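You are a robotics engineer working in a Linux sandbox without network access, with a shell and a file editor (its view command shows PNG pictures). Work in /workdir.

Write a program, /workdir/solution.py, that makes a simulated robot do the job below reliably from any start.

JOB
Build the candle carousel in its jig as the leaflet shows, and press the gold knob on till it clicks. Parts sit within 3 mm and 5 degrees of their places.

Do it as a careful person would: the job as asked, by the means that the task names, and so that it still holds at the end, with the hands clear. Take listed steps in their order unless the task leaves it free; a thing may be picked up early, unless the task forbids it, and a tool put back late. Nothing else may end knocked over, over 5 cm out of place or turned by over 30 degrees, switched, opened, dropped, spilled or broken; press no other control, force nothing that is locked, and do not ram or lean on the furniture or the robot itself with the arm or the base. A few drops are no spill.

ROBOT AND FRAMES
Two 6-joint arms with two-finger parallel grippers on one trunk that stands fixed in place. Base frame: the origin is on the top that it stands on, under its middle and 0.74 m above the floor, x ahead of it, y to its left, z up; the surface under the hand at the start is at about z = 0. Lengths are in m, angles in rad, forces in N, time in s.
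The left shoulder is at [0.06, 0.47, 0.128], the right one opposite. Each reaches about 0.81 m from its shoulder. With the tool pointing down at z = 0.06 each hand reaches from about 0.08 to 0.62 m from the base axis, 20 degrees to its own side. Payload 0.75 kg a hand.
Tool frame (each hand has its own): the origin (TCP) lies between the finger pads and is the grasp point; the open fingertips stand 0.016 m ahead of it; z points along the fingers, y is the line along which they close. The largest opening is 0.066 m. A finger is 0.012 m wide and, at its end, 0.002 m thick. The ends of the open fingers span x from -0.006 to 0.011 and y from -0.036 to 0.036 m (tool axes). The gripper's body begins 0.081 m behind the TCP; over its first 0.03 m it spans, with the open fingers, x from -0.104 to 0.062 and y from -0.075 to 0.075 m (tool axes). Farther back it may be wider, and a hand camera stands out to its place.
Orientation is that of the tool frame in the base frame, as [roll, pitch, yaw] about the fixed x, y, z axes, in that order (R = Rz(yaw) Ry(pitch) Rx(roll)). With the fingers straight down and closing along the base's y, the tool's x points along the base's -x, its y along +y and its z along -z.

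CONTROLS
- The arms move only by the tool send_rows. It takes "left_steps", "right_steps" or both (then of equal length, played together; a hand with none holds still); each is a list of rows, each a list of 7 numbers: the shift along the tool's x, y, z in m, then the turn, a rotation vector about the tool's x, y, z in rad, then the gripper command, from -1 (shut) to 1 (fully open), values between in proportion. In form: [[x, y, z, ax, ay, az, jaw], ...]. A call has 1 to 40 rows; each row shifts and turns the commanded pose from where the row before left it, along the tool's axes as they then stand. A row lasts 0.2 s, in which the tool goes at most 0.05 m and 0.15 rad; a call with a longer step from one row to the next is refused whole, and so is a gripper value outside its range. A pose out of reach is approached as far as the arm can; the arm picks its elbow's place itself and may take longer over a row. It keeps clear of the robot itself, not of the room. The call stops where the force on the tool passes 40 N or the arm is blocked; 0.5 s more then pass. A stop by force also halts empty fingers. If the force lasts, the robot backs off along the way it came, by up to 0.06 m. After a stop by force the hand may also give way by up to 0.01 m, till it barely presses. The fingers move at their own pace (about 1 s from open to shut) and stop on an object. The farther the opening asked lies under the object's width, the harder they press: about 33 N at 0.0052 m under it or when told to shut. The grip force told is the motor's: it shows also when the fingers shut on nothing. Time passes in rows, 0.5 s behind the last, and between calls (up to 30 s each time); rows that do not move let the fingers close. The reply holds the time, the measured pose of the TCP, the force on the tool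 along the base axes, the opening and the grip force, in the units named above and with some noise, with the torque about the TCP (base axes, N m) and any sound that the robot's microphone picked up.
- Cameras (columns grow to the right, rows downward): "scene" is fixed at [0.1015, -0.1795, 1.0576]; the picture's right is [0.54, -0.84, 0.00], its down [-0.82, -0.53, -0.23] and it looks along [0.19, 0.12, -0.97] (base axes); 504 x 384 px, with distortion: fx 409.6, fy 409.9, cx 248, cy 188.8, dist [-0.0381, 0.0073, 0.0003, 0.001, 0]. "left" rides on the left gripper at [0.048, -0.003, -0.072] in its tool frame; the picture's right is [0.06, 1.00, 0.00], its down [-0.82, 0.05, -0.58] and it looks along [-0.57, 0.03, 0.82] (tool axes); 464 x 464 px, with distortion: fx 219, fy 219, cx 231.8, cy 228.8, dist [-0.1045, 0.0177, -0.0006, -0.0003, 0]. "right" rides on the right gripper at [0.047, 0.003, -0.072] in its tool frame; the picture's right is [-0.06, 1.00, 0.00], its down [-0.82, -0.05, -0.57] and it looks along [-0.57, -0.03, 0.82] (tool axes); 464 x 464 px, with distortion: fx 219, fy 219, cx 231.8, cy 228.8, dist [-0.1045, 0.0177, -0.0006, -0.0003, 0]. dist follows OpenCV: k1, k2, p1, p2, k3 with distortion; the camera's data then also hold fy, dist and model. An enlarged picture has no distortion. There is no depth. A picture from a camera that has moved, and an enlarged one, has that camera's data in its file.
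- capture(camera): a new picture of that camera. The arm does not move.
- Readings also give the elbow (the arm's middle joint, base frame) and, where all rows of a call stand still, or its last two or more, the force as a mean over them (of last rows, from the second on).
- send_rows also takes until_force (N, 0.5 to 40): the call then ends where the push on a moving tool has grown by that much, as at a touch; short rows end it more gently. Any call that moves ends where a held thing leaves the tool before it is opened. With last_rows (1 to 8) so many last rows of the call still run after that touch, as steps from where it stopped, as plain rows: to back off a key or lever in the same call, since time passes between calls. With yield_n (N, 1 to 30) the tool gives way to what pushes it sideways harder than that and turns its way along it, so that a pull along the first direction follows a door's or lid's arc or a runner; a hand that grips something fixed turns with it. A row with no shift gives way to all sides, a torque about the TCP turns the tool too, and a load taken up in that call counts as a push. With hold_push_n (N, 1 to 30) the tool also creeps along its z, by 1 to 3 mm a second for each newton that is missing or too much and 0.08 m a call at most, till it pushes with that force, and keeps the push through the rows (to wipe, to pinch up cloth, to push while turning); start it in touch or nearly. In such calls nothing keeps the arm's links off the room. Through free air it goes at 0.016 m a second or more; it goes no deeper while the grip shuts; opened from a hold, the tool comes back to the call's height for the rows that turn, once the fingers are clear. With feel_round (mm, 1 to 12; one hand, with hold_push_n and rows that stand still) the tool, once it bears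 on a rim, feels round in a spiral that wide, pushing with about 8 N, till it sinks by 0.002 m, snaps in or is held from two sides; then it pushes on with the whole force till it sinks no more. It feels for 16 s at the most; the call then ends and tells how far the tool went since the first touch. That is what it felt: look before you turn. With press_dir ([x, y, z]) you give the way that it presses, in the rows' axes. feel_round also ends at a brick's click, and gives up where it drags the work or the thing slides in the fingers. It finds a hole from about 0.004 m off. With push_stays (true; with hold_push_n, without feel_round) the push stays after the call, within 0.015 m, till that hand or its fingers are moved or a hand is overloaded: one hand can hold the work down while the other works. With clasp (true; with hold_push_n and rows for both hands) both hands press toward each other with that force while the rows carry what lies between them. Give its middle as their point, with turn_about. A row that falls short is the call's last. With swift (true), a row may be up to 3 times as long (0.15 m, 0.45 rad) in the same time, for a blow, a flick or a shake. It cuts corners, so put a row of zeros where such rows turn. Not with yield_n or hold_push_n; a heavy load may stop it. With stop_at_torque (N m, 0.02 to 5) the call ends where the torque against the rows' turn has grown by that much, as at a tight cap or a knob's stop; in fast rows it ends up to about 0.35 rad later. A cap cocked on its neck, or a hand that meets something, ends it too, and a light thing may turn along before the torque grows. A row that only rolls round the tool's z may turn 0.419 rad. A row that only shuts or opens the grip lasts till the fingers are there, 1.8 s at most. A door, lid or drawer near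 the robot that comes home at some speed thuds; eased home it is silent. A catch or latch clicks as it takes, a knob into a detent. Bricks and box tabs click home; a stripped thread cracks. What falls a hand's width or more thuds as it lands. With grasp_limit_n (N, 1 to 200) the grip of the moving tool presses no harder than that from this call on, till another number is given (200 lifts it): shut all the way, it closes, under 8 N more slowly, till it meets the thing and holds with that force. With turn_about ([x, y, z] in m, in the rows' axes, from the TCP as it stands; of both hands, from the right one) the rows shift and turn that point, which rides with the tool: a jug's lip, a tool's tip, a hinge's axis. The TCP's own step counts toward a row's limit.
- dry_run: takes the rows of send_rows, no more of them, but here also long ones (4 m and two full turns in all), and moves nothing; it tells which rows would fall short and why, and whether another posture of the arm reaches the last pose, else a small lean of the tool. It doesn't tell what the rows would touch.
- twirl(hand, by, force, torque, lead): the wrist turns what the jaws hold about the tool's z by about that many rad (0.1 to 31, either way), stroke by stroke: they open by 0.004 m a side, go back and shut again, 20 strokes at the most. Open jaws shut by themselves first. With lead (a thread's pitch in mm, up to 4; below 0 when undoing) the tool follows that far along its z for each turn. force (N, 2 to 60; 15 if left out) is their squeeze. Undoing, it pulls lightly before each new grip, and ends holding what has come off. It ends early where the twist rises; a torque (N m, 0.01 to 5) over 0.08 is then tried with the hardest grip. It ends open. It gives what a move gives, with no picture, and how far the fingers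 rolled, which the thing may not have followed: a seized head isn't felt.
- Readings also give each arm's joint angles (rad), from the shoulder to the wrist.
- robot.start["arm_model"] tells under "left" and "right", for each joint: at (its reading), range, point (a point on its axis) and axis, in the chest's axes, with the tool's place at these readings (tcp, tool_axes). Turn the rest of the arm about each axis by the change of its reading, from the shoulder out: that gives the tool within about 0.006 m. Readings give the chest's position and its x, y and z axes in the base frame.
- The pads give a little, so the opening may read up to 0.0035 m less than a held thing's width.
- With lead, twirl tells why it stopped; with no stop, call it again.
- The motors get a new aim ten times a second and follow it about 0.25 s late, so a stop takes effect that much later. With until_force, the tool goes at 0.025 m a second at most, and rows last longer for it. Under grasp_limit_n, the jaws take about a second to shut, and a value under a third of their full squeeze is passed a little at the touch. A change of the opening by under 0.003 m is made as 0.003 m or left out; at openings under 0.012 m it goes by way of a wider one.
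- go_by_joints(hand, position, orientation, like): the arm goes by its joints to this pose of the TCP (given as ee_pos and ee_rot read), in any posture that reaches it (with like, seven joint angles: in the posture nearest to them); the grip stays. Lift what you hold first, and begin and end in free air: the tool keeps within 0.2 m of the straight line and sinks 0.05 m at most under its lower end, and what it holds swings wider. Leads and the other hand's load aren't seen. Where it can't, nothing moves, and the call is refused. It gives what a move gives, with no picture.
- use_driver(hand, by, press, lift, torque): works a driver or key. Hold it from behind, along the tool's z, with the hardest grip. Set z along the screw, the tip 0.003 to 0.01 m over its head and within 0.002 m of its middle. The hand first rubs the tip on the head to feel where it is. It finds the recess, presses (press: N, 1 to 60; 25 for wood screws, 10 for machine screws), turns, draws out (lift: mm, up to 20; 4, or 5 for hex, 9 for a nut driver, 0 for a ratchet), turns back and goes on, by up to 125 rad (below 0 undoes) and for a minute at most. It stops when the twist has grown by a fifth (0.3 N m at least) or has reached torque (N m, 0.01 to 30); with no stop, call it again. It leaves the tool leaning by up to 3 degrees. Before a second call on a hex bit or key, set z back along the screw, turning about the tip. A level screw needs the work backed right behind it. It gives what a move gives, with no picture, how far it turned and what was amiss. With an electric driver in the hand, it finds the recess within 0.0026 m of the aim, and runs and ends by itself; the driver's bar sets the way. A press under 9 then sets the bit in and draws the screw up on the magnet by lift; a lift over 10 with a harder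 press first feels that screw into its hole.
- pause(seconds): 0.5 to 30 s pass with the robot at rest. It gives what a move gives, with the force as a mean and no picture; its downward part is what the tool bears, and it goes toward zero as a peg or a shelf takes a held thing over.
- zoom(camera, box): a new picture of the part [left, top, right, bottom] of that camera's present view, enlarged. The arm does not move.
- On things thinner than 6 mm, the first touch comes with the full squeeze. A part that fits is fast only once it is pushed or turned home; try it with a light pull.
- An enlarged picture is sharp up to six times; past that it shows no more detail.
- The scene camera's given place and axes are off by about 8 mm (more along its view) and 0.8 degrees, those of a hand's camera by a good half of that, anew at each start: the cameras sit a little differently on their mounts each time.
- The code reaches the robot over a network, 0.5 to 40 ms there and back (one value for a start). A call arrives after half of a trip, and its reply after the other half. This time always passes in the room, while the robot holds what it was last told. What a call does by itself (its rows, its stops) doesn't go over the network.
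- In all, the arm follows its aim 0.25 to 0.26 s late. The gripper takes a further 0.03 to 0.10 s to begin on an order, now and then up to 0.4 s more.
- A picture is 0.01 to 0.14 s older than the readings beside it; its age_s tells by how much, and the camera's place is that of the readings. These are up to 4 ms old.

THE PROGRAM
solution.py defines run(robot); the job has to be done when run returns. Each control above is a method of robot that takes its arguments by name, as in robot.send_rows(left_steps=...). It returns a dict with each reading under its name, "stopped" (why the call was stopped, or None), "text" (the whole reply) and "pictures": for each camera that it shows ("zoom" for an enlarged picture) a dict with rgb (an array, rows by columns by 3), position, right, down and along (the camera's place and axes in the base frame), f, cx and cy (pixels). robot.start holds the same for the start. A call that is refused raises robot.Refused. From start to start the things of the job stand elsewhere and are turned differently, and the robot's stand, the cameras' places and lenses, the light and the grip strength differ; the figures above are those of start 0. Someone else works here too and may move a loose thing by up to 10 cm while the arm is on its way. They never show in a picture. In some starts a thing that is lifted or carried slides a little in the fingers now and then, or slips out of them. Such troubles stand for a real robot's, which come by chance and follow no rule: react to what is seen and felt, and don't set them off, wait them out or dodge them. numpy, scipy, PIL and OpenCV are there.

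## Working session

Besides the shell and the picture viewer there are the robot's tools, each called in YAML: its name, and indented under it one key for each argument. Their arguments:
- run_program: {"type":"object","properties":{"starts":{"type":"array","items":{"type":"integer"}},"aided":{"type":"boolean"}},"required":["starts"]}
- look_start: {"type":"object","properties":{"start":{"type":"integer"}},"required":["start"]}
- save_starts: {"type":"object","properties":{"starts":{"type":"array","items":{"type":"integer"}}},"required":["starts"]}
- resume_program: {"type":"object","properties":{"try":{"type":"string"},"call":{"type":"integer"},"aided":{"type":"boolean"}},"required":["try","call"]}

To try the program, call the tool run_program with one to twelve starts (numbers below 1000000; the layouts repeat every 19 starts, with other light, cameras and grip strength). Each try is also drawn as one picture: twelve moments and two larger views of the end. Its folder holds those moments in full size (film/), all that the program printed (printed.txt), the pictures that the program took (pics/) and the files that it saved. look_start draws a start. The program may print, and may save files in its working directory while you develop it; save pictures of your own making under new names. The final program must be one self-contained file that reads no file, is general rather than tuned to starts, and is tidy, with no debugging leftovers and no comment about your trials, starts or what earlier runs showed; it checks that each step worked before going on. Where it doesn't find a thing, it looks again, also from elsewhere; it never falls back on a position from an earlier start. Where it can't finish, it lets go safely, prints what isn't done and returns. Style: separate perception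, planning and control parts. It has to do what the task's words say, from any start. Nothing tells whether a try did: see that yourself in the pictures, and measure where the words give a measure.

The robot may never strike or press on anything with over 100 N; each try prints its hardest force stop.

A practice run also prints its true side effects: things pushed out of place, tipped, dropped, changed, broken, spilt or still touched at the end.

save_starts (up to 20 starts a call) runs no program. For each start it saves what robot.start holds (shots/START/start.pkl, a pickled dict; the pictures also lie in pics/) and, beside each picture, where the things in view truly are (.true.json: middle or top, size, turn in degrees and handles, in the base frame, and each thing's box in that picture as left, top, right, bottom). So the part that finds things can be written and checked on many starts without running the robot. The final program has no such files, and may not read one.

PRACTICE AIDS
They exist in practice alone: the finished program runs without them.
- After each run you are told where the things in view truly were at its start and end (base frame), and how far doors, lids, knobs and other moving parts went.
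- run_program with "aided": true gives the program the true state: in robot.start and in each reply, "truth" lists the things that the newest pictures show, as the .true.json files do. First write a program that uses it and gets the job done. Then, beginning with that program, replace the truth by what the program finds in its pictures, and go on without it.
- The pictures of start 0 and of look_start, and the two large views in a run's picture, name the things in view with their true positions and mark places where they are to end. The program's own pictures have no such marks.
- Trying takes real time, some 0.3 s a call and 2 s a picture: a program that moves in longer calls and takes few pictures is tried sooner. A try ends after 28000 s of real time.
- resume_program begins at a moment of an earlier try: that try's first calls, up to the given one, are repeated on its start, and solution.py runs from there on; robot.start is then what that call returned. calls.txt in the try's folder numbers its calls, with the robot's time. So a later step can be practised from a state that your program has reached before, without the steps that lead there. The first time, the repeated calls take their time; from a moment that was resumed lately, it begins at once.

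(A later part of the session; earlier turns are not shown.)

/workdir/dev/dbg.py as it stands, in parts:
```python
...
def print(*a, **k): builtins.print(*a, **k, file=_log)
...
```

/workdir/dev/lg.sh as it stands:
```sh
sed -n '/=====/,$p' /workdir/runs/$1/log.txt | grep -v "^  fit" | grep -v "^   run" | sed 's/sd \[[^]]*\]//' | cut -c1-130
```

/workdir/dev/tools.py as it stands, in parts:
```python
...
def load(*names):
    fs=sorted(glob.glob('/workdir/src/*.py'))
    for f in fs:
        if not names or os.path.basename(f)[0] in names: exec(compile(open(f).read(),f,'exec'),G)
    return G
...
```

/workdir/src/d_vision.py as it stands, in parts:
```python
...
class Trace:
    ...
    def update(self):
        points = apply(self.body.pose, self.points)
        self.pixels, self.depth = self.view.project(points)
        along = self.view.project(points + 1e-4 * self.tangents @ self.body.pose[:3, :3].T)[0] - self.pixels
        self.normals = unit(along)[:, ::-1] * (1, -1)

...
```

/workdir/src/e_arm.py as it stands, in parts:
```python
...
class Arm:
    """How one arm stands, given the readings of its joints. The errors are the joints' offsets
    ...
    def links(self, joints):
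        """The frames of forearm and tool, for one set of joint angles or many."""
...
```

run_program:
  starts: [0,3,5,6,8,10,12,13,14,15,16,17]
  aided: true

```text
start 0: the program ran to its end; ended at 519 s after 441 calls; force stops 0; side effects: carousel candle0 is still touched; picture: runs/021_start0/film.png
truly, at the start (base frame, m): spindle turntable middle [0.285, 0.243, 0.089], turned -144.0 degrees; snowman figure middle [0.509, 0.026, 0.028], turned -11.0 degrees; snowman figure middle [0.475, -0.105, 0.028], turned -14.0 degrees; snowman figure middle [0.263, 0.069, 0.028], turned -56.0 degrees; taper candle middle [0.46, -0.272, 0.038], turned -90.0 degrees; taper candle middle [0.46, -0.327, 0.038], turned -90.0 degrees; taper candle middle [0.46, -0.382, 0.038], turned -90.0 degrees; taper candle middle [0.46, -0.437, 0.038], turned -90.0 degrees; turned pillar middle [0.385, 0.093, 0.082], turned -90.0 degrees; turned pillar middle [0.385, 0.027, 0.082], turned -90.0 degrees; bridge bar middle [0.448, 0.226, 0.006], turned 49.0 degrees; fan wheel middle [0.161, -0.322, 0.013], turned -86.0 degrees; spindle knob middle [0.154, -0.149, 0.018], turned 63.0 degrees; carousel base middle [0.33, -0.13, 0.024], turned -90.0 degrees; ball knob middle [0.352, 0.335, 0.01], turned 0.0 degrees; ball knob middle [0.296, 0.335, 0.01], turned 0.0 degrees
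truly, at the end (base frame, m): spindle turntable middle [0.331, -0.129, 0.115], turned -65.0 degrees; snowman figure middle [0.356, -0.147, 0.062], turned 65.0 degrees; snowman figure middle [0.303, -0.142, 0.062], turned -114.0 degrees; snowman figure middle [0.334, -0.098, 0.062], turned 164.0 degrees; taper candle middle [0.269, -0.067, 0.063], turned 22.0 degrees; taper candle middle [0.46, -0.327, 0.038], turned -90.0 degrees; taper candle middle [0.46, -0.382, 0.038], turned -90.0 degrees; taper candle middle [0.46, -0.437, 0.038], turned -90.0 degrees; turned pillar middle [0.385, 0.093, 0.082], turned -90.0 degrees; turned pillar middle [0.385, 0.027, 0.082], turned -90.0 degrees; bridge bar middle [0.448, 0.226, 0.006], turned 49.0 degrees; fan wheel middle [0.161, -0.322, 0.013], turned -86.0 degrees; spindle knob middle [0.154, -0.149, 0.018], turned 63.0 degrees; carousel base middle [0.331, -0.129, 0.024], turned -91.0 degrees; ball knob middle [0.24, 0.335, 0.01], turned 0.0 degrees; ball knob middle [0.296, 0.335, 0.01], turned 0.0 degrees

start 3: the program ran to its end; ended at 131 s after 89 calls; force stops 0; side effects: none; picture: runs/021_start3/film.png
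truly, at the start (base frame, m): spindle turntable middle [0.498, 0.001, 0.089], turned -57.0 degrees; snowman figure middle [0.371, 0.423, 0.028], turned -50.0 degrees; snowman figure middle [0.362, 0.365, 0.028], turned -26.0 degrees; snowman figure middle [0.076, 0.143, 0.028], turned 106.0 degrees; taper candle middle [0.46, -0.122, 0.038], turned -90.0 degrees; taper candle middle [0.46, -0.177, 0.038], turned -90.0 degrees; taper candle middle [0.46, -0.232, 0.038], turned -90.0 degrees; taper candle middle [0.46, -0.287, 0.038], turned -90.0 degrees; turned pillar middle [0.385, 0.243, 0.082], turned -90.0 degrees; turned pillar middle [0.385, 0.177, 0.082], turned -90.0 degrees; bridge bar middle [0.513, 0.259, 0.006], turned -88.0 degrees; fan wheel middle [0.173, -0.187, 0.013], turned 158.0 degrees; spindle knob middle [0.526, -0.346, 0.018], turned -73.0 degrees; carousel base middle [0.33, 0.02, 0.024], turned -90.0 degrees; carousel leaflet middle [0.679, 0.02, 0.133], turned -90.0 degrees; ball knob middle [0.352, 0.485, 0.01], turned 0.0 degrees
truly, at the end (base frame, m): spindle turntable middle [0.498, 0.001, 0.089], turned -57.0 degrees; snowman figure middle [0.371, 0.423, 0.028], turned -50.0 degrees; snowman figure middle [0.362, 0.365, 0.028], turned -26.0 degrees; snowman figure middle [0.076, 0.143, 0.028], turned 106.0 degrees; taper candle middle [0.46, -0.122, 0.038], turned -90.0 degrees; taper candle middle [0.46, -0.177, 0.038], turned -90.0 degrees; taper candle middle [0.46, -0.232, 0.038], turned -90.0 degrees; taper candle middle [0.46, -0.287, 0.038], turned -90.0 degrees; turned pillar middle [0.385, 0.243, 0.082], turned -90.0 degrees; turned pillar middle [0.385, 0.177, 0.082], turned -90.0 degrees; bridge bar middle [0.513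, 0.259, 0.006], turned -88.0 degrees; fan wheel middle [0.173, -0.187, 0.013], turned 158.0 degrees; spindle knob middle [0.526, -0.346, 0.018], turned -73.0 degrees; ball knob middle [0.296, 0.485, 0.01], turned 0.0 degrees; ball knob middle [0.352, 0.485, 0.01], turned 0.0 degrees; ball knob middle [0.24, 0.485, 0.01], turned 0.0 degrees

start 5: the program ran to its end; ended at 138 s after 90 calls; force stops 0; side effects: none; picture: runs/021_start5/film.png
truly, at the start (base frame, m): spindle turntable middle [0.127, 0.152, 0.089], turned 92.0 degrees; snowman figure middle [0.325, 0.197, 0.028], turned 121.0 degrees; snowman figure middle [0.459, 0.303, 0.028], turned 57.0 degrees; snowman figure middle [0.486, -0.053, 0.028], turned -96.0 degrees; taper candle middle [0.46, -0.122, 0.038], turned -90.0 degrees; taper candle middle [0.46, -0.177, 0.038], turned -90.0 degrees; taper candle middle [0.46, -0.232, 0.038], turned -90.0 degrees; taper candle middle [0.46, -0.287, 0.038], turned -90.0 degrees; turned pillar middle [0.385, 0.243, 0.082], turned -90.0 degrees; turned pillar middle [0.385, 0.177, 0.082], turned -90.0 degrees; bridge bar middle [0.337, 0.375, 0.006], turned 159.0 degrees; fan wheel middle [0.169, -0.207, 0.013], turned 118.0 degrees; spindle knob middle [0.484, 0.158, 0.018], turned 111.0 degrees; carousel base middle [0.33, 0.02, 0.024], turned -90.0 degrees; carousel leaflet middle [0.643, -0.044, 0.133], turned -90.0 degrees; ball knob middle [0.296, 0.485, 0.01], turned 0.0 degrees
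truly, at the end (base frame, m): spindle turntable middle [0.127, 0.152, 0.089], turned 92.0 degrees; snowman figure middle [0.325, 0.197, 0.028], turned 121.0 degrees; snowman figure middle [0.459, 0.303, 0.028], turned 57.0 degrees; snowman figure middle [0.486, -0.053, 0.028], turned -96.0 degrees; taper candle middle [0.46, -0.122, 0.038], turned -90.0 degrees; taper candle middle [0.46, -0.177, 0.038], turned -90.0 degrees; taper candle middle [0.46, -0.232, 0.038], turned -90.0 degrees; taper candle middle [0.46, -0.287, 0.038], turned -90.0 degrees; turned pillar middle [0.385, 0.243, 0.082], turned -90.0 degrees; turned pillar middle [0.385, 0.177, 0.082], turned -90.0 degrees; bridge bar middle [0.337, 0.375, 0.006], turned 159.0 degrees; fan wheel middle [0.169, -0.207, 0.013], turned 118.0 degrees; spindle knob middle [0.484, 0.158, 0.018], turned 111.0 degrees; ball knob middle [0.352, 0.485, 0.01], turned 0.0 degrees; ball knob middle [0.296, 0.485, 0.01], turned 0.0 degrees; ball knob middle [0.408, 0.485, 0.01], turned 0.0 degrees

start 6: the program ran to its end; ended at 517 s after 460 calls; force stops 0; side effects: carousel candle0 is still touched; picture: runs/021_start6/film.png
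truly, at the start (base frame, m): spindle turntable middle [0.218, 0.183, 0.089], turned 5.0 degrees; snowman figure middle [0.51, 0.243, 0.028], turned 35.0 degrees; snowman figure middle [0.122, -0.061, 0.028], turned 167.0 degrees; snowman figure middle [0.539, 0.125, 0.028], turned -121.0 degrees; taper candle middle [0.46, -0.172, 0.038], turned -90.0 degrees; taper candle middle [0.46, -0.227, 0.038], turned -90.0 degrees; taper candle middle [0.46, -0.282, 0.038], turned -90.0 degrees; taper candle middle [0.46, -0.337, 0.038], turned -90.0 degrees; turned pillar middle [0.385, 0.193, 0.082], turned -90.0 degrees; turned pillar middle [0.385, 0.127, 0.082], turned -90.0 degrees; bridge bar middle [0.442, 0.333, 0.006], turned -151.0 degrees; fan wheel middle [0.238, -0.267, 0.013], turned 38.0 degrees; spindle knob middle [0.503, -0.077, 0.018], turned -145.0 degrees; carousel base middle [0.33, -0.03, 0.024], turned -90.0 degrees; ball knob middle [0.296, 0.435, 0.01], turned 0.0 degrees; ball knob middle [0.352, 0.435, 0.01], turned 0.0 degrees
truly, at the end (base frame, m): spindle turntable middle [0.33, -0.03, 0.115], turned -26.0 degrees; snowman figure middle [0.313, -0.005, 0.062], turned 120.0 degrees; snowman figure middle [0.316, -0.058, 0.062], turned 56.0 degrees; snowman figure middle [0.361, -0.028, 0.062], turned 93.0 degrees; taper candle middle [0.268, 0.032, 0.056], turned -61.0 degrees; taper candle middle [0.46, -0.227, 0.038], turned -90.0 degrees; taper candle middle [0.46, -0.282, 0.038], turned -90.0 degrees; taper candle middle [0.46, -0.337, 0.038], turned -90.0 degrees; turned pillar middle [0.385, 0.193, 0.082], turned -90.0 degrees; turned pillar middle [0.385, 0.127, 0.082], turned -90.0 degrees; bridge bar middle [0.442, 0.333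, 0.006], turned -151.0 degrees; fan wheel middle [0.238, -0.267, 0.013], turned 38.0 degrees; spindle knob middle [0.503, -0.077, 0.018], turned -145.0 degrees; carousel base middle [0.33, -0.03, 0.024], turned -90.0 degrees; ball knob middle [0.24, 0.435, 0.01], turned 0.0 degrees; ball knob middle [0.296, 0.435, 0.01], turned 0.0 degrees

start 8: the program ran to its end; ended at 136 s after 91 calls; force stops 0; side effects: none; picture: runs/021_start8/film.png
truly, at the start (base frame, m): spindle turntable middle [0.123, 0.229, 0.089], turned -110.0 degrees; snowman figure middle [0.165, -0.013, 0.028], turned -41.0 degrees; snowman figure middle [0.481, 0.012, 0.028], turned 162.0 degrees; snowman figure middle [0.117, 0.102, 0.028], turned 17.0 degrees; taper candle middle [0.46, -0.122, 0.038], turned -90.0 degrees; taper candle middle [0.46, -0.177, 0.038], turned -90.0 degrees; taper candle middle [0.46, -0.232, 0.038], turned -90.0 degrees; taper candle middle [0.46, -0.287, 0.038], turned -90.0 degrees; turned pillar middle [0.385, 0.243, 0.082], turned -90.0 degrees; turned pillar middle [0.385, 0.177, 0.082], turned -90.0 degrees; bridge bar middle [0.301, 0.326, 0.006], turned -98.0 degrees; fan wheel middle [0.27, -0.218, 0.013], turned -73.0 degrees; spindle knob middle [0.401, -0.332, 0.018], turned 10.0 degrees; carousel base middle [0.33, 0.02, 0.024], turned -90.0 degrees; carousel leaflet middle [0.675, 0.019, 0.133], turned -89.0 degrees; ball knob middle [0.352, 0.485, 0.01], turned 0.0 degrees
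truly, at the end (base frame, m): spindle turntable middle [0.123, 0.229, 0.089], turned -110.0 degrees; snowman figure middle [0.165, -0.013, 0.028], turned -41.0 degrees; snowman figure middle [0.481, 0.012, 0.028], turned 162.0 degrees; snowman figure middle [0.117, 0.102, 0.028], turned 17.0 degrees; taper candle middle [0.46, -0.122, 0.038], turned -90.0 degrees; taper candle middle [0.46, -0.177, 0.038], turned -90.0 degrees; taper candle middle [0.46, -0.232, 0.038], turned -90.0 degrees; taper candle middle [0.46, -0.287, 0.038], turned -90.0 degrees; turned pillar middle [0.385, 0.243, 0.082], turned -90.0 degrees; turned pillar middle [0.385, 0.177, 0.082], turned -90.0 degrees; bridge bar middle [0.301, 0.326, 0.006], turned -98.0 degrees; fan wheel middle [0.27, -0.218, 0.013], turned -73.0 degrees; spindle knob middle [0.401, -0.332, 0.018], turned 10.0 degrees; ball knob middle [0.352, 0.485, 0.01], turned 0.0 degrees; ball knob middle [0.296, 0.485, 0.01], turned 0.0 degrees; ball knob middle [0.408, 0.485, 0.01], turned 0.0 degrees

start 10: the program ran to its end; ended at 134 s after 88 calls; force stops 0; side effects: none; picture: runs/021_start10/film.png
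truly, at the start (base frame, m): spindle turntable middle [0.242, 0.262, 0.089], turned 83.0 degrees; snowman figure middle [0.132, 0.309, 0.028], turned 80.0 degrees; snowman figure middle [0.259, 0.376, 0.028], turned -57.0 degrees; snowman figure middle [0.488, 0.056, 0.028], turned 43.0 degrees; taper candle middle [0.46, -0.122, 0.038], turned -90.0 degrees; taper candle middle [0.46, -0.177, 0.038], turned -90.0 degrees; taper candle middle [0.46, -0.232, 0.038], turned -90.0 degrees; taper candle middle [0.46, -0.287, 0.038], turned -90.0 degrees; turned pillar middle [0.385, 0.243, 0.082], turned -90.0 degrees; turned pillar middle [0.385, 0.177, 0.082], turned -90.0 degrees; bridge bar middle [0.484, 0.36, 0.006], turned 22.0 degrees; fan wheel middle [0.228, -0.219, 0.013], turned -156.0 degrees; spindle knob middle [0.587, -0.213, 0.018], turned -54.0 degrees; carousel base middle [0.33, 0.02, 0.024], turned -90.0 degrees; carousel leaflet middle [0.672, 0.035, 0.133], turned -91.0 degrees; ball knob middle [0.296, 0.485, 0.01], turned 0.0 degrees
truly, at the end (base frame, m): spindle turntable middle [0.242, 0.262, 0.089], turned 83.0 degrees; snowman figure middle [0.132, 0.309, 0.028], turned 80.0 degrees; snowman figure middle [0.259, 0.376, 0.028], turned -57.0 degrees; snowman figure middle [0.488, 0.056, 0.028], turned 43.0 degrees; taper candle middle [0.46, -0.122, 0.038], turned -90.0 degrees; taper candle middle [0.46, -0.177, 0.038], turned -90.0 degrees; taper candle middle [0.46, -0.232, 0.038], turned -90.0 degrees; taper candle middle [0.46, -0.287, 0.038], turned -90.0 degrees; turned pillar middle [0.385, 0.243, 0.082], turned -90.0 degrees; turned pillar middle [0.385, 0.177, 0.082], turned -90.0 degrees; bridge bar middle [0.484, 0.36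, 0.006], turned 22.0 degrees; fan wheel middle [0.228, -0.219, 0.013], turned -156.0 degrees; spindle knob middle [0.587, -0.213, 0.018], turned -54.0 degrees; ball knob middle [0.352, 0.485, 0.01], turned 0.0 degrees; ball knob middle [0.296, 0.485, 0.01], turned 0.0 degrees; ball knob middle [0.408, 0.485, 0.01], turned 0.0 degrees

start 12: the program ran to its end; ended at 600 s after 505 calls; force stops 0; side effects: carousel candle0 is still touched; picture: runs/021_start12/film.png
truly, at the start (base frame, m): spindle turntable middle [0.095, 0.15, 0.089], turned -60.0 degrees; snowman figure middle [0.464, 0.091, 0.028], turned 142.0 degrees; snowman figure middle [0.299, 0.352, 0.028], turned -122.0 degrees; snowman figure middle [0.471, 0.023, 0.028], turned -127.0 degrees; taper candle middle [0.46, -0.172, 0.038], turned -90.0 degrees; taper candle middle [0.46, -0.227, 0.038], turned -90.0 degrees; taper candle middle [0.46, -0.282, 0.038], turned -90.0 degrees; taper candle middle [0.46, -0.337, 0.038], turned -90.0 degrees; turned pillar middle [0.385, 0.193, 0.082], turned -90.0 degrees; turned pillar middle [0.385, 0.127, 0.082], turned -90.0 degrees; bridge bar middle [0.48, 0.211, 0.018], turned -101.0 degrees; fan wheel middle [0.259, -0.298, 0.013], turned -159.0 degrees; spindle knob middle [0.483, -0.076, 0.018], turned -40.0 degrees; carousel base middle [0.33, -0.03, 0.024], turned -90.0 degrees; ball knob middle [0.296, 0.435, 0.01], turned 0.0 degrees; ball knob middle [0.352, 0.435, 0.01], turned 0.0 degrees
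truly, at the end (base frame, m): spindle turntable middle [0.33, -0.031, 0.115], turned -142.0 degrees; snowman figure middle [0.318, -0.059, 0.062], turned 157.0 degrees; snowman figure middle [0.361, -0.026, 0.062], turned -133.0 degrees; snowman figure middle [0.311, -0.006, 0.062], turned 129.0 degrees; taper candle middle [0.268, 0.032, 0.056], turned -57.0 degrees; taper candle middle [0.46, -0.227, 0.038], turned -90.0 degrees; taper candle middle [0.46, -0.282, 0.038], turned -90.0 degrees; taper candle middle [0.46, -0.337, 0.038], turned -90.0 degrees; turned pillar middle [0.385, 0.193, 0.082], turned -90.0 degrees; turned pillar middle [0.385, 0.127, 0.082], turned -90.0 degrees; bridge bar middle [0.48, 0.211, 0.018], turned -101.0 degrees; fan wheel middle [0.259, -0.298, 0.013], turned -159.0 degrees; spindle knob middle [0.157, 0.019, 0.018], turned -4.0 degrees; carousel base middle [0.33, -0.031, 0.024], turned -90.0 degrees; ball knob middle [0.24, 0.435, 0.01], turned 0.0 degrees; ball knob middle [0.296, 0.435, 0.01], turned 0.0 degrees

start 13: the program ran to its end; ended at 629 s after 559 calls; force stops 0; side effects: carousel candle3 is still touched; picture: runs/021_start13/film.png
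truly, at the start (base frame, m): spindle turntable middle [0.097, 0.167, 0.089], turned -137.0 degrees; snowman figure middle [0.296, 0.075, 0.028], turned 151.0 degrees; snowman figure middle [0.388, 0.229, 0.028], turned -132.0 degrees; snowman figure middle [0.347, 0.319, 0.028], turned -161.0 degrees; taper candle middle [0.46, -0.222, 0.038], turned -90.0 degrees; taper candle middle [0.46, -0.277, 0.038], turned -90.0 degrees; taper candle middle [0.46, -0.332, 0.038], turned -90.0 degrees; taper candle middle [0.46, -0.387, 0.038], turned -90.0 degrees; turned pillar middle [0.385, 0.143, 0.082], turned -90.0 degrees; turned pillar middle [0.385, 0.077, 0.082], turned -90.0 degrees; bridge bar middle [0.483, 0.161, 0.018], turned 111.0 degrees; fan wheel middle [0.241, -0.351, 0.013], turned 101.0 degrees; spindle knob middle [0.459, -0.099, 0.018], turned -87.0 degrees; carousel base middle [0.33, -0.08, 0.024], turned -90.0 degrees; ball knob middle [0.352, 0.385, 0.01], turned 0.0 degrees; ball knob middle [0.408, 0.385, 0.01], turned 0.0 degrees
truly, at the end (base frame, m): spindle turntable middle [0.331, -0.081, 0.115], turned -172.0 degrees; snowman figure middle [0.359, -0.092, 0.062], turned -66.0 degrees; snowman figure middle [0.326, -0.05, 0.062], turned -65.0 degrees; snowman figure middle [0.306, -0.1, 0.062], turned -44.0 degrees; taper candle middle [0.46, -0.222, 0.038], turned -90.0 degrees; taper candle middle [0.46, -0.277, 0.038], turned -90.0 degrees; taper candle middle [0.46, -0.332, 0.038], turned -90.0 degrees; taper candle middle [0.268, -0.018, 0.056], turned -174.0 degrees; turned pillar middle [0.385, 0.143, 0.082], turned -90.0 degrees; turned pillar middle [0.385, 0.077, 0.082], turned -90.0 degrees; bridge bar middle [0.153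, -0.068, 0.006], turned 110.0 degrees; fan wheel middle [0.241, -0.351, 0.013], turned 101.0 degrees; spindle knob middle [0.178, 0.026, 0.018], turned -20.0 degrees; carousel base middle [0.33, -0.081, 0.024], turned -90.0 degrees; ball knob middle [0.24, 0.385, 0.01], turned 0.0 degrees; ball knob middle [0.296, 0.385, 0.01], turned 0.0 degrees

start 14: the program ran to its end; ended at 129 s after 90 calls; force stops 0; side effects: none; picture: runs/021_start14/film.png
truly, at the start (base frame, m): spindle turntable middle [0.241, 0.299, 0.089], turned -1.0 degrees; snowman figure middle [0.324, 0.188, 0.028], turned 69.0 degrees; snowman figure middle [0.271, 0.442, 0.028], turned -107.0 degrees; snowman figure middle [0.278, 0.395, 0.028], turned 96.0 degrees; taper candle middle [0.46, -0.122, 0.038], turned -90.0 degrees; taper candle middle [0.46, -0.177, 0.038], turned -90.0 degrees; taper candle middle [0.46, -0.232, 0.038], turned -90.0 degrees; taper candle middle [0.46, -0.287, 0.038], turned -90.0 degrees; turned pillar middle [0.385, 0.243, 0.082], turned -90.0 degrees; turned pillar middle [0.385, 0.177, 0.082], turned -90.0 degrees; bridge bar middle [0.551, 0.269, 0.006], turned -55.0 degrees; fan wheel middle [0.201, -0.211, 0.013], turned 128.0 degrees; spindle knob middle [0.415, -0.155, 0.018], turned -178.0 degrees; carousel base middle [0.33, 0.02, 0.024], turned -90.0 degrees; ball knob middle [0.352, 0.485, 0.01], turned 0.0 degrees; ball knob middle [0.296, 0.485, 0.01], turned 0.0 degrees
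truly, at the end (base frame, m): spindle turntable middle [0.166, 0.355, 0.089], turned 3.0 degrees; snowman figure middle [0.324, 0.188, 0.028], turned 69.0 degrees; snowman figure middle [0.271, 0.442, 0.028], turned -107.0 degrees; snowman figure middle [0.278, 0.395, 0.028], turned 96.0 degrees; taper candle middle [0.46, -0.122, 0.038], turned -90.0 degrees; taper candle middle [0.46, -0.177, 0.038], turned -90.0 degrees; taper candle middle [0.46, -0.232, 0.038], turned -90.0 degrees; taper candle middle [0.46, -0.287, 0.038], turned -90.0 degrees; turned pillar middle [0.385, 0.243, 0.082], turned -90.0 degrees; turned pillar middle [0.385, 0.177, 0.082], turned -90.0 degrees; bridge bar middle [0.551, 0.269, 0.006], turned -55.0 degrees; fan wheel middle [0.201, -0.211, 0.013], turned 128.0 degrees; spindle knob middle [0.415, -0.155, 0.018], turned -178.0 degrees; ball knob middle [0.352, 0.485, 0.01], turned 0.0 degrees; ball knob middle [0.296, 0.485, 0.01], turned 0.0 degrees; ball knob middle [0.408, 0.485, 0.01], turned 0.0 degrees

start 15: the program ran to its end; ended at 499 s after 474 calls; force stops 0; side effects: carousel candle3 is still touched; picture: runs/021_start15/film.png
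truly, at the start (base frame, m): spindle turntable middle [0.132, -0.038, 0.089], turned 43.0 degrees; snowman figure middle [0.255, 0.089, 0.028], turned 93.0 degrees; snowman figure middle [0.255, -0.035, 0.028], turned -174.0 degrees; snowman figure middle [0.523, -0.189, 0.028], turned 28.0 degrees; taper candle middle [0.46, -0.322, 0.038], turned -90.0 degrees; taper candle middle [0.46, -0.377, 0.038], turned -90.0 degrees; taper candle middle [0.46, -0.432, 0.038], turned -90.0 degrees; taper candle middle [0.46, -0.487, 0.038], turned -90.0 degrees; turned pillar middle [0.385, 0.043, 0.082], turned -90.0 degrees; turned pillar middle [0.385, -0.023, 0.082], turned -90.0 degrees; bridge bar middle [0.498, 0.135, 0.006], turned 13.0 degrees; fan wheel middle [0.272, -0.424, 0.013], turned -157.0 degrees; spindle knob middle [0.472, -0.133, 0.018], turned 146.0 degrees; tin roof middle [0.465, 0.41, 0.035], turned -90.0 degrees; square top frame middle [0.3, 0.41, 0.017], turned -90.0 degrees; lantern base middle [0.32, 0.61, 0.015], turned -90.0 degrees
truly, at the end (base frame, m): spindle turntable middle [0.329, -0.181, 0.115], turned 6.0 degrees; snowman figure middle [0.332, -0.211, 0.062], turned 96.0 degrees; snowman figure middle [0.301, -0.168, 0.062], turned -165.0 degrees; snowman figure middle [0.354, -0.162, 0.062], turned 104.0 degrees; taper candle middle [0.46, -0.322, 0.038], turned -90.0 degrees; taper candle middle [0.46, -0.377, 0.038], turned -90.0 degrees; taper candle middle [0.46, -0.432, 0.038], turned -90.0 degrees; taper candle middle [0.391, -0.243, 0.056], turned -53.0 degrees; turned pillar middle [0.385, 0.043, 0.082], turned -90.0 degrees; turned pillar middle [0.385, -0.023, 0.082], turned -90.0 degrees; bridge bar middle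 [0.498, 0.135, 0.006], turned 13.0 degrees; fan wheel middle [0.272, -0.424, 0.013], turned -157.0 degrees; spindle knob middle [0.18, 0.062, 0.018], turned -100.0 degrees; carousel base middle [0.329, -0.18, 0.024], turned -91.0 degrees; carousel leaflet middle [0.666, -0.175, 0.133], turned -88.0 degrees; ball knob middle [0.408, 0.285, 0.01], turned 0.0 degrees

start 16: the program ran to its end; ended at 127 s after 88 calls; force stops 0; side effects: none; picture: runs/021_start16/film.png
truly, at the start (base frame, m): spindle turntable middle [0.088, 0.195, 0.089], turned 165.0 degrees; snowman figure middle [0.325, 0.268, 0.028], turned 159.0 degrees; snowman figure middle [0.462, 0.016, 0.028], turned -97.0 degrees; taper candle middle [0.46, -0.122, 0.038], turned -90.0 degrees; taper candle middle [0.46, -0.177, 0.038], turned -90.0 degrees; taper candle middle [0.46, -0.232, 0.038], turned -90.0 degrees; taper candle middle [0.46, -0.287, 0.038], turned -90.0 degrees; turned pillar middle [0.385, 0.243, 0.082], turned -90.0 degrees; turned pillar middle [0.385, 0.177, 0.082], turned -90.0 degrees; bridge bar middle [0.533, 0.336, 0.006], turned -175.0 degrees; fan wheel middle [0.27, -0.229, 0.013], turned -159.0 degrees; spindle knob middle [0.522, -0.359, 0.018], turned 156.0 degrees; carousel base middle [0.33, 0.02, 0.024], turned -90.0 degrees; carousel leaflet middle [0.624, -0.037, 0.133], turned -97.0 degrees; ball knob middle [0.296, 0.485, 0.01], turned 0.0 degrees; ball knob middle [0.352, 0.485, 0.01], turned 0.0 degrees
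truly, at the end (base frame, m): spindle turntable middle [0.088, 0.195, 0.089], turned 165.0 degrees; snowman figure middle [0.325, 0.268, 0.028], turned 159.0 degrees; snowman figure middle [0.462, 0.016, 0.028], turned -97.0 degrees; taper candle middle [0.46, -0.122, 0.038], turned -90.0 degrees; taper candle middle [0.46, -0.177, 0.038], turned -90.0 degrees; taper candle middle [0.46, -0.232, 0.038], turned -90.0 degrees; taper candle middle [0.46, -0.287, 0.038], turned -90.0 degrees; turned pillar middle [0.385, 0.243, 0.082], turned -90.0 degrees; turned pillar middle [0.385, 0.177, 0.082], turned -90.0 degrees; bridge bar middle [0.533, 0.336, 0.006], turned -175.0 degrees; fan wheel middle [0.27, -0.229, 0.013], turned -159.0 degrees; spindle knob middle [0.522, -0.359, 0.018], turned 156.0 degrees; ball knob middle [0.296, 0.485, 0.01], turned 0.0 degrees; ball knob middle [0.352, 0.485, 0.01], turned 0.0 degrees; ball knob middle [0.24, 0.485, 0.01], turned 0.0 degrees; ball knob middle [0.408, 0.485, 0.01], turned 0.0 degrees

start 17: the program ran to its end; ended at 138 s after 91 calls; force stops 0; side effects: none; picture: runs/021_start17/film.png
truly, at the start (base frame, m): spindle turntable middle [0.24, 0.224, 0.089], turned 59.0 degrees; snowman figure middle [0.341, 0.313, 0.028], turned 26.0 degrees; snowman figure middle [0.475, 0.065, 0.028], turned -61.0 degrees; snowman figure middle [0.285, 0.405, 0.028], turned -80.0 degrees; taper candle middle [0.46, -0.122, 0.038], turned -90.0 degrees; taper candle middle [0.46, -0.177, 0.038], turned -90.0 degrees; taper candle middle [0.46, -0.232, 0.038], turned -90.0 degrees; taper candle middle [0.46, -0.287, 0.038], turned -90.0 degrees; turned pillar middle [0.385, 0.243, 0.082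], turned -90.0 degrees; turned pillar middle [0.385, 0.177, 0.082], turned -90.0 degrees; bridge bar middle [0.486, 0.278, 0.018], turned -122.0 degrees; fan wheel middle [0.19, -0.248, 0.013], turned 38.0 degrees; spindle knob middle [0.363, -0.217, 0.018], turned -167.0 degrees; carousel base middle [0.33, 0.02, 0.024], turned -90.0 degrees; carousel leaflet middle [0.631, -0.046, 0.133], turned -83.0 degrees; ball knob middle [0.296, 0.485, 0.01], turned 0.0 degrees
truly, at the end (base frame, m): spindle turntable middle [0.24, 0.224, 0.089], turned 59.0 degrees; snowman figure middle [0.341, 0.313, 0.028], turned 26.0 degrees; snowman figure middle [0.475, 0.065, 0.028], turned -61.0 degrees; snowman figure middle [0.285, 0.405, 0.028], turned -80.0 degrees; taper candle middle [0.46, -0.122, 0.038], turned -90.0 degrees; taper candle middle [0.46, -0.177, 0.038], turned -90.0 degrees; taper candle middle [0.46, -0.232, 0.038], turned -90.0 degrees; taper candle middle [0.46, -0.287, 0.038], turned -90.0 degrees; turned pillar middle [0.385, 0.243, 0.082], turned -90.0 degrees; turned pillar middle [0.385, 0.177, 0.082], turned -90.0 degrees; bridge bar middle [0.486, 0.278, 0.018], turned -122.0 degrees; fan wheel middle [0.19, -0.248, 0.013], turned 38.0 degrees; spindle knob middle [0.363, -0.217, 0.018], turned -167.0 degrees; ball knob middle [0.352, 0.485, 0.01], turned 0.0 degrees; ball knob middle [0.296, 0.485, 0.01], turned 0.0 degrees; ball knob middle [0.408, 0.485, 0.01], turned 0.0 degrees
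```

```bash
cd /workdir; for s in 0 3 5 6 12 13 14 15; do echo "--- $s"; tail -8 runs/021_start$s/log.txt | cut -c1-170; done; ls runs/021_start3
```

```text
--- 0
    ~~~~~~~~~~^^^^^^^^^^^^^^^^^^^^^^
  File "solution.py", line 1823, in place
    self.lower(hand, seat, helper)
    ~~~~~~~~~~^^^^^^^^^^^^^^^^^^^^
  File "solution.py", line 1866, in lower
    raise Trouble(f"the {part.kind.name} doesn't go in")
<run_path>.Trouble: the candle doesn't go in

--- 3
    ~~~~~~~~~^^^^^^^^^^^^^^^^^^^^^^^^^^^^^^^^^^^^^^
  File "solution.py", line 1954, in _s
    try: _send(self,commands,**o)
         ~~~~~^^^^^^^^^^^^^^^^^^^
  File "solution.py", line 1333, in send
    raise Trouble(f"the {self.side} arm was stopped: {reply['stopped']}")
<run_path>.Trouble: the right arm was stopped: stopped in row 11 (right hand): the arm was blocked (upper arm on something outside); the commanded pose is now the measure

--- 5
    ~~~~~~~~~^^^^^^^^^^^^^^^^^^^^^^^^^^^^^^^^^^^^^^
  File "solution.py", line 1954, in _s
    try: _send(self,commands,**o)
         ~~~~~^^^^^^^^^^^^^^^^^^^
  File "solution.py", line 1333, in send
    raise Trouble(f"the {self.side} arm was stopped: {reply['stopped']}")
<run_path>.Trouble: the right arm was stopped: stopped in row 11 (right hand): the arm was blocked (upper arm on something outside); the commanded pose is now the measure

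--- 6
    ~~~~~~~~~~^^^^^^^^^^^^^^^^^^^^^^
  File "solution.py", line 1823, in place
    self.lower(hand, seat, helper)
    ~~~~~~~~~~^^^^^^^^^^^^^^^^^^^^
  File "solution.py", line 1866, in lower
    raise Trouble(f"the {part.kind.name} doesn't go in")
<run_path>.Trouble: the candle doesn't go in

--- 12
    ~~~~~~~~~~^^^^^^^^^^^^^^^^^^^^^^
  File "solution.py", line 1823, in place
    self.lower(hand, seat, helper)
    ~~~~~~~~~~^^^^^^^^^^^^^^^^^^^^
  File "solution.py", line 1866, in lower
    raise Trouble(f"the {part.kind.name} doesn't go in")
<run_path>.Trouble: the candle doesn't go in

--- 13
    ~~~~~~~~~~^^^^^^^^^^^^^^^^^^^^^^
  File "solution.py", line 1823, in place
    self.lower(hand, seat, helper)
    ~~~~~~~~~~^^^^^^^^^^^^^^^^^^^^
  File "solution.py", line 1866, in lower
    raise Trouble(f"the {part.kind.name} doesn't go in")
<run_path>.Trouble: the candle doesn't go in

--- 14
    ~~~~~~~~~^^^^^^^^^^^^^^^^^^^^^^^^^^^^^^^^^^^^^^
  File "solution.py", line 1954, in _s
    try: _send(self,commands,**o)
         ~~~~~^^^^^^^^^^^^^^^^^^^
  File "solution.py", line 1333, in send
    raise Trouble(f"the {self.side} arm was stopped: {reply['stopped']}")
<run_path>.Trouble: the right arm was stopped: stopped in row 11 (right hand): the arm was blocked (upper arm on something outside); the commanded pose is now the measure

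--- 15
    ~~~~~~~~~~^^^^^^^^^^^^^^^^^^^^^^
  File "solution.py", line 1823, in place
    self.lower(hand, seat, helper)
    ~~~~~~~~~~^^^^^^^^^^^^^^^^^^^^
  File "solution.py", line 1866, in lower
    raise Trouble(f"the {part.kind.name} doesn't go in")
<run_path>.Trouble: the candle doesn't go in

calls.txt
film
film.png
fit001.jpg
fit002.jpg
fit003.jpg
fit004.jpg
fit005.jpg
fit006.jpg
fit007.jpg
fit008.jpg
fit009.jpg
fit010.jpg
fit011.jpg
fit012.jpg
fit013.jpg
fit014.jpg
fit015.jpg
fit016.jpg
fit017.jpg
fit018.jpg
fit019.jpg
fit020.jpg
fit021.jpg
fit022.jpg
fit023.jpg
fits.pkl
log.txt
pics
printed.txt
sends.pkl
solution.py
```

```bash
cd /workdir; sh dev/lg.sh 021_start6 | head -90; tail -5 runs/021_start3/calls.txt | cut -c1-300
```

```text
===== turntable right 45.0 125.77817459305201 Seat 153.9
reached [ 0.26  0.35 -0.72  0.28  0.06  0.03]
gripped turntable right 0.0065
watch [ 0.78 -1.15 35.26] lean [-0.09  0.22] [ 1.39 35.26] 0.78 [-0.8, -0.8, -0.9] 0.0065
watch [ 0.29  0.14 21.17] lean [-0.05 -0.01] [ 0.33 21.17] 0.81 [-0.4, -0.3, 2.6] 0.0065
enter 18.0
watch [ 2.51  1.06 17.98] lean [-0.22 -0.17] [ 2.73 17.98] 0.83 [0.1, 0.6, 7.2] 0.0065
watch [-0.21  0.56 21.45] lean [-0.01 -0.39] [ 0.6  21.45] 0.81 [-0.5, -0.1, 1.3] 0.0065
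enter 18.0
watch [ 0.28  0.25 13.09] lean [-0.15 -0.06] [ 0.37 13.09] 0.83 [-0.3, 0.0, 0.6] 0.0065
watch [0.31 0.1  0.08] lean [0.16 0.21] [0.33 0.08] 0.84 [-0.7, -0.9, 5.5] 0.0065
pushed 1 []
watch [0.08 0.01 0.02] lean [-0.32 -0.03] [0.08 0.02] 0.87 [1.9, 5.2, -1.2] 0.0163
===== snowman left 38.0 43.15107045483076 Seat 216.7
reached [-0.05 -0.9   0.93 -0.29 -0.1  -0.29]
gripped snowman left 0.0182
watch [ 0.17 -0.53 26.42] lean [ 0.21 -0.35] [ 0.55 26.42] 0.59 [-1.4, 3.8, 0.1] 0.0182
watch [-0.22  0.62  9.16] lean [ 0.05 -0.39] [0.65 9.16] 0.63 [0.0, -1.2, 1.9] 0.0182
watch [-0.23  0.03  8.57] lean [ 0.08 -0.09] [0.23 8.57] 0.61 [0.0, 0.4, 1.4] 0.0182
enter 6.0
watch [ 0.06 -0.01  1.99] lean [ 0.08 -0.17] [0.06 1.99] 0.62 [-0.8, -0.1, 1.2] 0.0182
watch [0.02 0.02 0.92] lean [ 0.25 -0.17] [0.03 0.92] 0.62 [-2.2, 1.3, 5.1] 0.0182
pushed 1 []
watch [-0.01  0.08  0.83] lean [ 0.05 -0.15] [0.08 0.83] 0.67 [1.9, -5.8, -1.8] 0.0293
===== snowman right 38.0 43.15107045483076 Seat 281.5
reached [-0.19  0.73 -0.74  0.28  0.04 -0.13]
gripped snowman right 0.0182
watch [ 1.86  0.68 29.02] lean [ 0.28 -0.41] [ 1.98 29.02] 0.62 [-2.5, -1.6, 1.0] 0.0182
watch [-0.2   0.14  9.21] lean [ 0.06 -0.11] [0.24 9.21] 0.71 [0.3, 0.7, 2.5] 0.0182
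enter 6.0
watch [ 0.25 -0.02  3.18] lean [-0.08  0.2 ] [0.25 3.18] 0.69 [-0.2, -0.4, 1.3] 0.0182
watch [-0.16 -0.04  1.22] lean [ 0.35 -0.62] [0.16 1.22] 0.71 [-1.2, 0.8, 4.6] 0.0182
pushed 1 []
watch [-0.01  0.01  0.91] lean [-0.13 -0.07] [0.02 0.91] 0.78 [3.4, 3.3, -2.3] 0.0293
===== snowman left 38.0 43.15107045483076 Seat 354.9
reached [ 0.11  0.14  0.82  0.42 -0.05  0.16]
gripped snowman left 0.0182
watch [ 0.05 -1.43 30.39] lean [0.25 0.76] [ 1.43 30.39] 0.56 [5.5, -3.6, -0.7] 0.0182
watch [ 0.01 -0.01  8.33] lean [-0.07  0.06] [0.01 8.33] 0.66 [0.5, 0.5, 1.9] 0.0182
enter 6.0
watch [0.08 0.12 2.1 ] lean [-0.04  0.19] [0.14 2.1 ] 0.68 [0.6, -0.7, 1.8] 0.0182
watch [ 0.11 -0.08  1.19] lean [0.27 0.5 ] [0.13 1.19] 0.67 [1.0, -0.5, 5.3] 0.0182
pushed 1 []
watch [0.02 0.01 0.98] lean [0.03 0.03] [0.03 0.98] 0.74 [0.7, -1.9, -1.9] 0.0293
===== candle right 35.0 56.273945663365076 Seat 416.7
reached [-0.32  0.24 -0.31  0.09 -0.31 -0.11]
gripped candle right 0.0137
watch [ 1.89 -2.19 32.52] lean [-0.76 -0.34] [ 2.9  32.52] 0.85 [-1.2, -1.1, 0.1] 0.0137
watch [ 0.35 -0.02 18.35] lean [0.36 0.04] [ 0.35 18.35] 0.69 [-0.8, 0.4, 1.6] 0.0137
enter 13.0
watch [-0.07 -0.15  9.97] lean [0.37 0.72] [0.16 9.97] 0.80 [-0.4, 1.7, 2.7] 0.0137
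watch [0.25 0.24 2.12] lean [0.56 0.68] [0.35 2.12] 0.82 [-1.6, -0.6, 8.1] 0.0137
pushed 1 []
watch [0.15 0.25 2.11] lean [0.82 0.98] [0.29 2.11] 0.80 [0.1, -0.6, 8.8] 0.0137
pushed 3 []
watch [0.13 0.29 2.11] lean [0.98 1.06] [0.31 2.11] 0.79 [-2.0, 0.4, 12.0] 0.0137
pushed 5 []
watch [ 0.76 -0.11 16.08] lean [-0.02  0.29] [ 0.77 16.08] 0.70 [-0.5, 0.9, 2.4] 0.0137
watch [ 0.15  0.11 16.53] lean [-0.   -0.09] [ 0.19 16.53] 0.70 [-1.1, 0.4, 2.7] 0.0137
enter 13.0
watch [ 0.02 -0.44 10.96] lean [ 0.13 -0.12] [ 0.44 10.96] 0.81 [0.4, 1.0, 1.8] 0.0137
watch [-0.26 -0.14  2.23] lean [ 0.11 -0.31] [0.29 2.23] 0.84 [-1.1, -0.4, 6.1] 0.0137
pushed 1 []
watch [-0.13 -0.24  2.15] lean [ 0.09 -0.27] [0.28 2.15] 0.80 [-1.9, -1.7, 6.3] 0.0137
pushed 3 []
watch [ 0.11 -0.02  2.22] lean [ 0.09 -0.11] [0.11 2.22] 0.79 [-1.5, -1.0, 9.5] 0.0137
pushed 5 []
watch [ 0.31  0.3  15.27] lean [-0.28  0.02] [ 0.43 15.27] 0.71 [-0.3, 0.1, 2.3] 0.0137
enter 13.0
watch [ 0.2  -0.37 10.19] lean [0.14 0.04] [ 0.42 10.19] 0.80 [-0.4, 0.1, 2.5] 0.0137
watch [0.33 0.27 2.17] lean [ 0.16 -0.  ] [0.43 2.17] 0.79 [-0.3, -1.0, 5.2] 0.0137
pushed 1 []
watch [0.27 0.36 2.21] lean [0.38 0.21] [0.45 2.21] 0.82 [-1.7, -0.2, 8.2] 0.0137
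pushed 3 []
watch [0.25 0.37 2.13] lean [0.39 0.41] [0.44 2.13] 0.83 [-0.1, -0.4, 10.3] 0.0137
pushed 5 []
!!!!! the candle doesn't go in
Traceback (most recent call last):
  File "solution.py", line 2007, in run
    try: j.build(); print("DONE")
         ~~~~~~~^^
  File "solution.py", line 1912, in build
    self.fitter.make(move)
    ~~~~~~~~~~~~~~~~^^^^^^
  File "solution.py", line 1679, in make
    self.place(move.hand, move.seat)
    ~~~~~~~~~~^^^^^^^^^^^^^^^^^^^^^^
  File "solution.py", line 1823, in place
    self.lower(hand, seat, helper)
    ~~~~~~~~~~^^^^^^^^^^^^^^^^^^^^
85 123.8 s send_rows
86 123.8 s capture
87 123.8 s zoom
88 128.7 s send_rows
89 131.3 s send_rows
```

View /workdir/runs/021_start3/film.png

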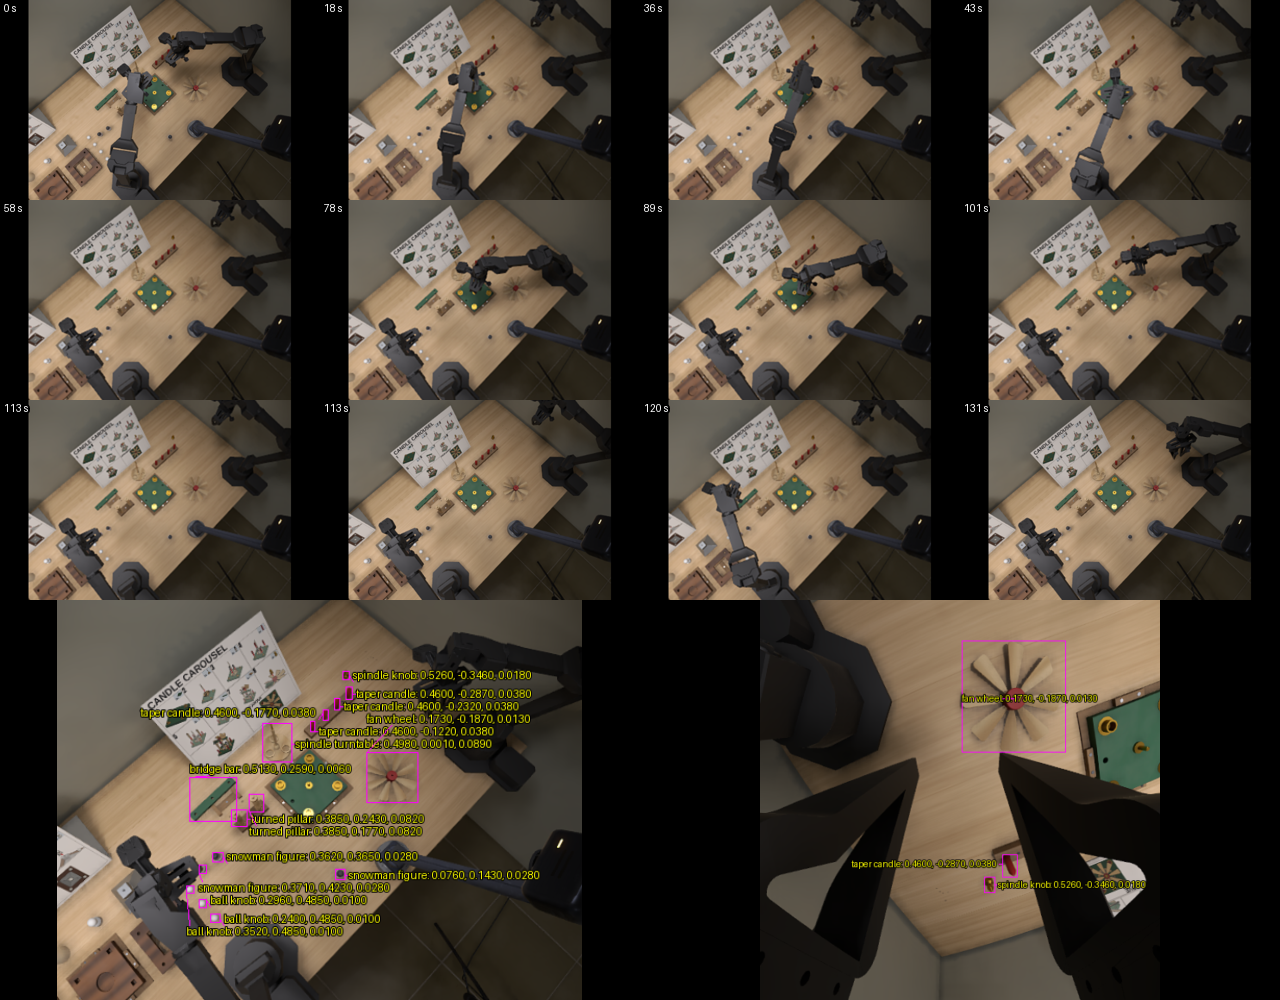

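```bash
cd /workdir/dev; cat > y1.py <<'E'
from tools import *
g=load(); globals().update(g)
for s in (3,5,8,10,14,16,17):
    S=pickle.load(open(f'../runs/021_start{s}/sends.pkl','rb'))
    e=S[-1]; a=Arm(e['side']); f,t=a.links(e['q'])
    print(s,e['side'],e['q'],'elbow',f[:3,3].round(3),'tool',t[:3,3].round(3),'goal',e['cmds'][-1], a.links(e['cmds'][-1])[0][:3,3].round(3))
    E=np.vstack([Arm(x['side']).links(x['cmds'])[0][:,:3,3] for x in S[:-1] if x['side']=='right']); print('   earlier elbow min',E.min(0).round(3))
E
python3 y1.py
```

```text
3 right [ 0.68 -0.45  1.92  0.22  1.73  1.09] elbow [ 0.   -0.52  0.42] tool [ 0.2  -0.3   0.26] goal [ 0.8  -0.46  1.94  0.27  1.76  1.27] [ 0.   -0.53  0.42]
   earlier elbow min [-0.02 -0.49  0.31]
5 right [ 0.66 -0.46  1.96  0.32  1.75  1.06] elbow [-0.   -0.52  0.42] tool [ 0.18 -0.3   0.26] goal [ 0.74 -0.47  1.96  0.34  1.75  1.11] [-0.   -0.53  0.42]
   earlier elbow min [-0.02 -0.49  0.31]
8 right [ 0.67 -0.46  1.92  0.26  1.73  1.  ] elbow [-0.   -0.52  0.42] tool [ 0.19 -0.3   0.26] goal [ 0.77 -0.46  1.93  0.31  1.77  1.16] [ 0.   -0.53  0.42]
   earlier elbow min [-0.02 -0.49  0.31]
10 right [ 0.65 -0.45  1.92  0.23  1.74  1.03] elbow [-0.   -0.52  0.42] tool [ 0.2  -0.31  0.26] goal [ 0.77 -0.45  1.93  0.29  1.79  1.23] [ 0.   -0.52  0.42]
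   earlier elbow min [-0.02 -0.49  0.3 ]
14 right [ 0.7  -0.42  1.95  0.19  1.76  1.17] elbow [ 0.01 -0.52  0.43] tool [ 0.19 -0.31  0.25] goal [ 0.8  -0.43  1.95  0.19  1.77  1.21] [ 0.01 -0.52  0.43]
   earlier elbow min [-0.02 -0.49  0.3 ]
16 right [ 0.6  -0.46  1.92  0.33  1.75  0.98] elbow [-0.01 -0.52  0.42] tool [ 0.19 -0.3   0.27] goal [ 0.71 -0.47  1.94  0.4   1.79  1.19] [-0.   -0.53  0.42]
   earlier elbow min [-0.02 -0.49  0.33]
17 right [ 0.59 -0.46  1.92  0.17  1.73  0.88] elbow [-0.01 -0.51  0.42] tool [ 0.22 -0.33  0.26] goal [ 0.79 -0.47  1.95  0.27  1.8   1.23] [ 0.   -0.53  0.42]
   earlier elbow min [-0.02 -0.49  0.3 ]
```

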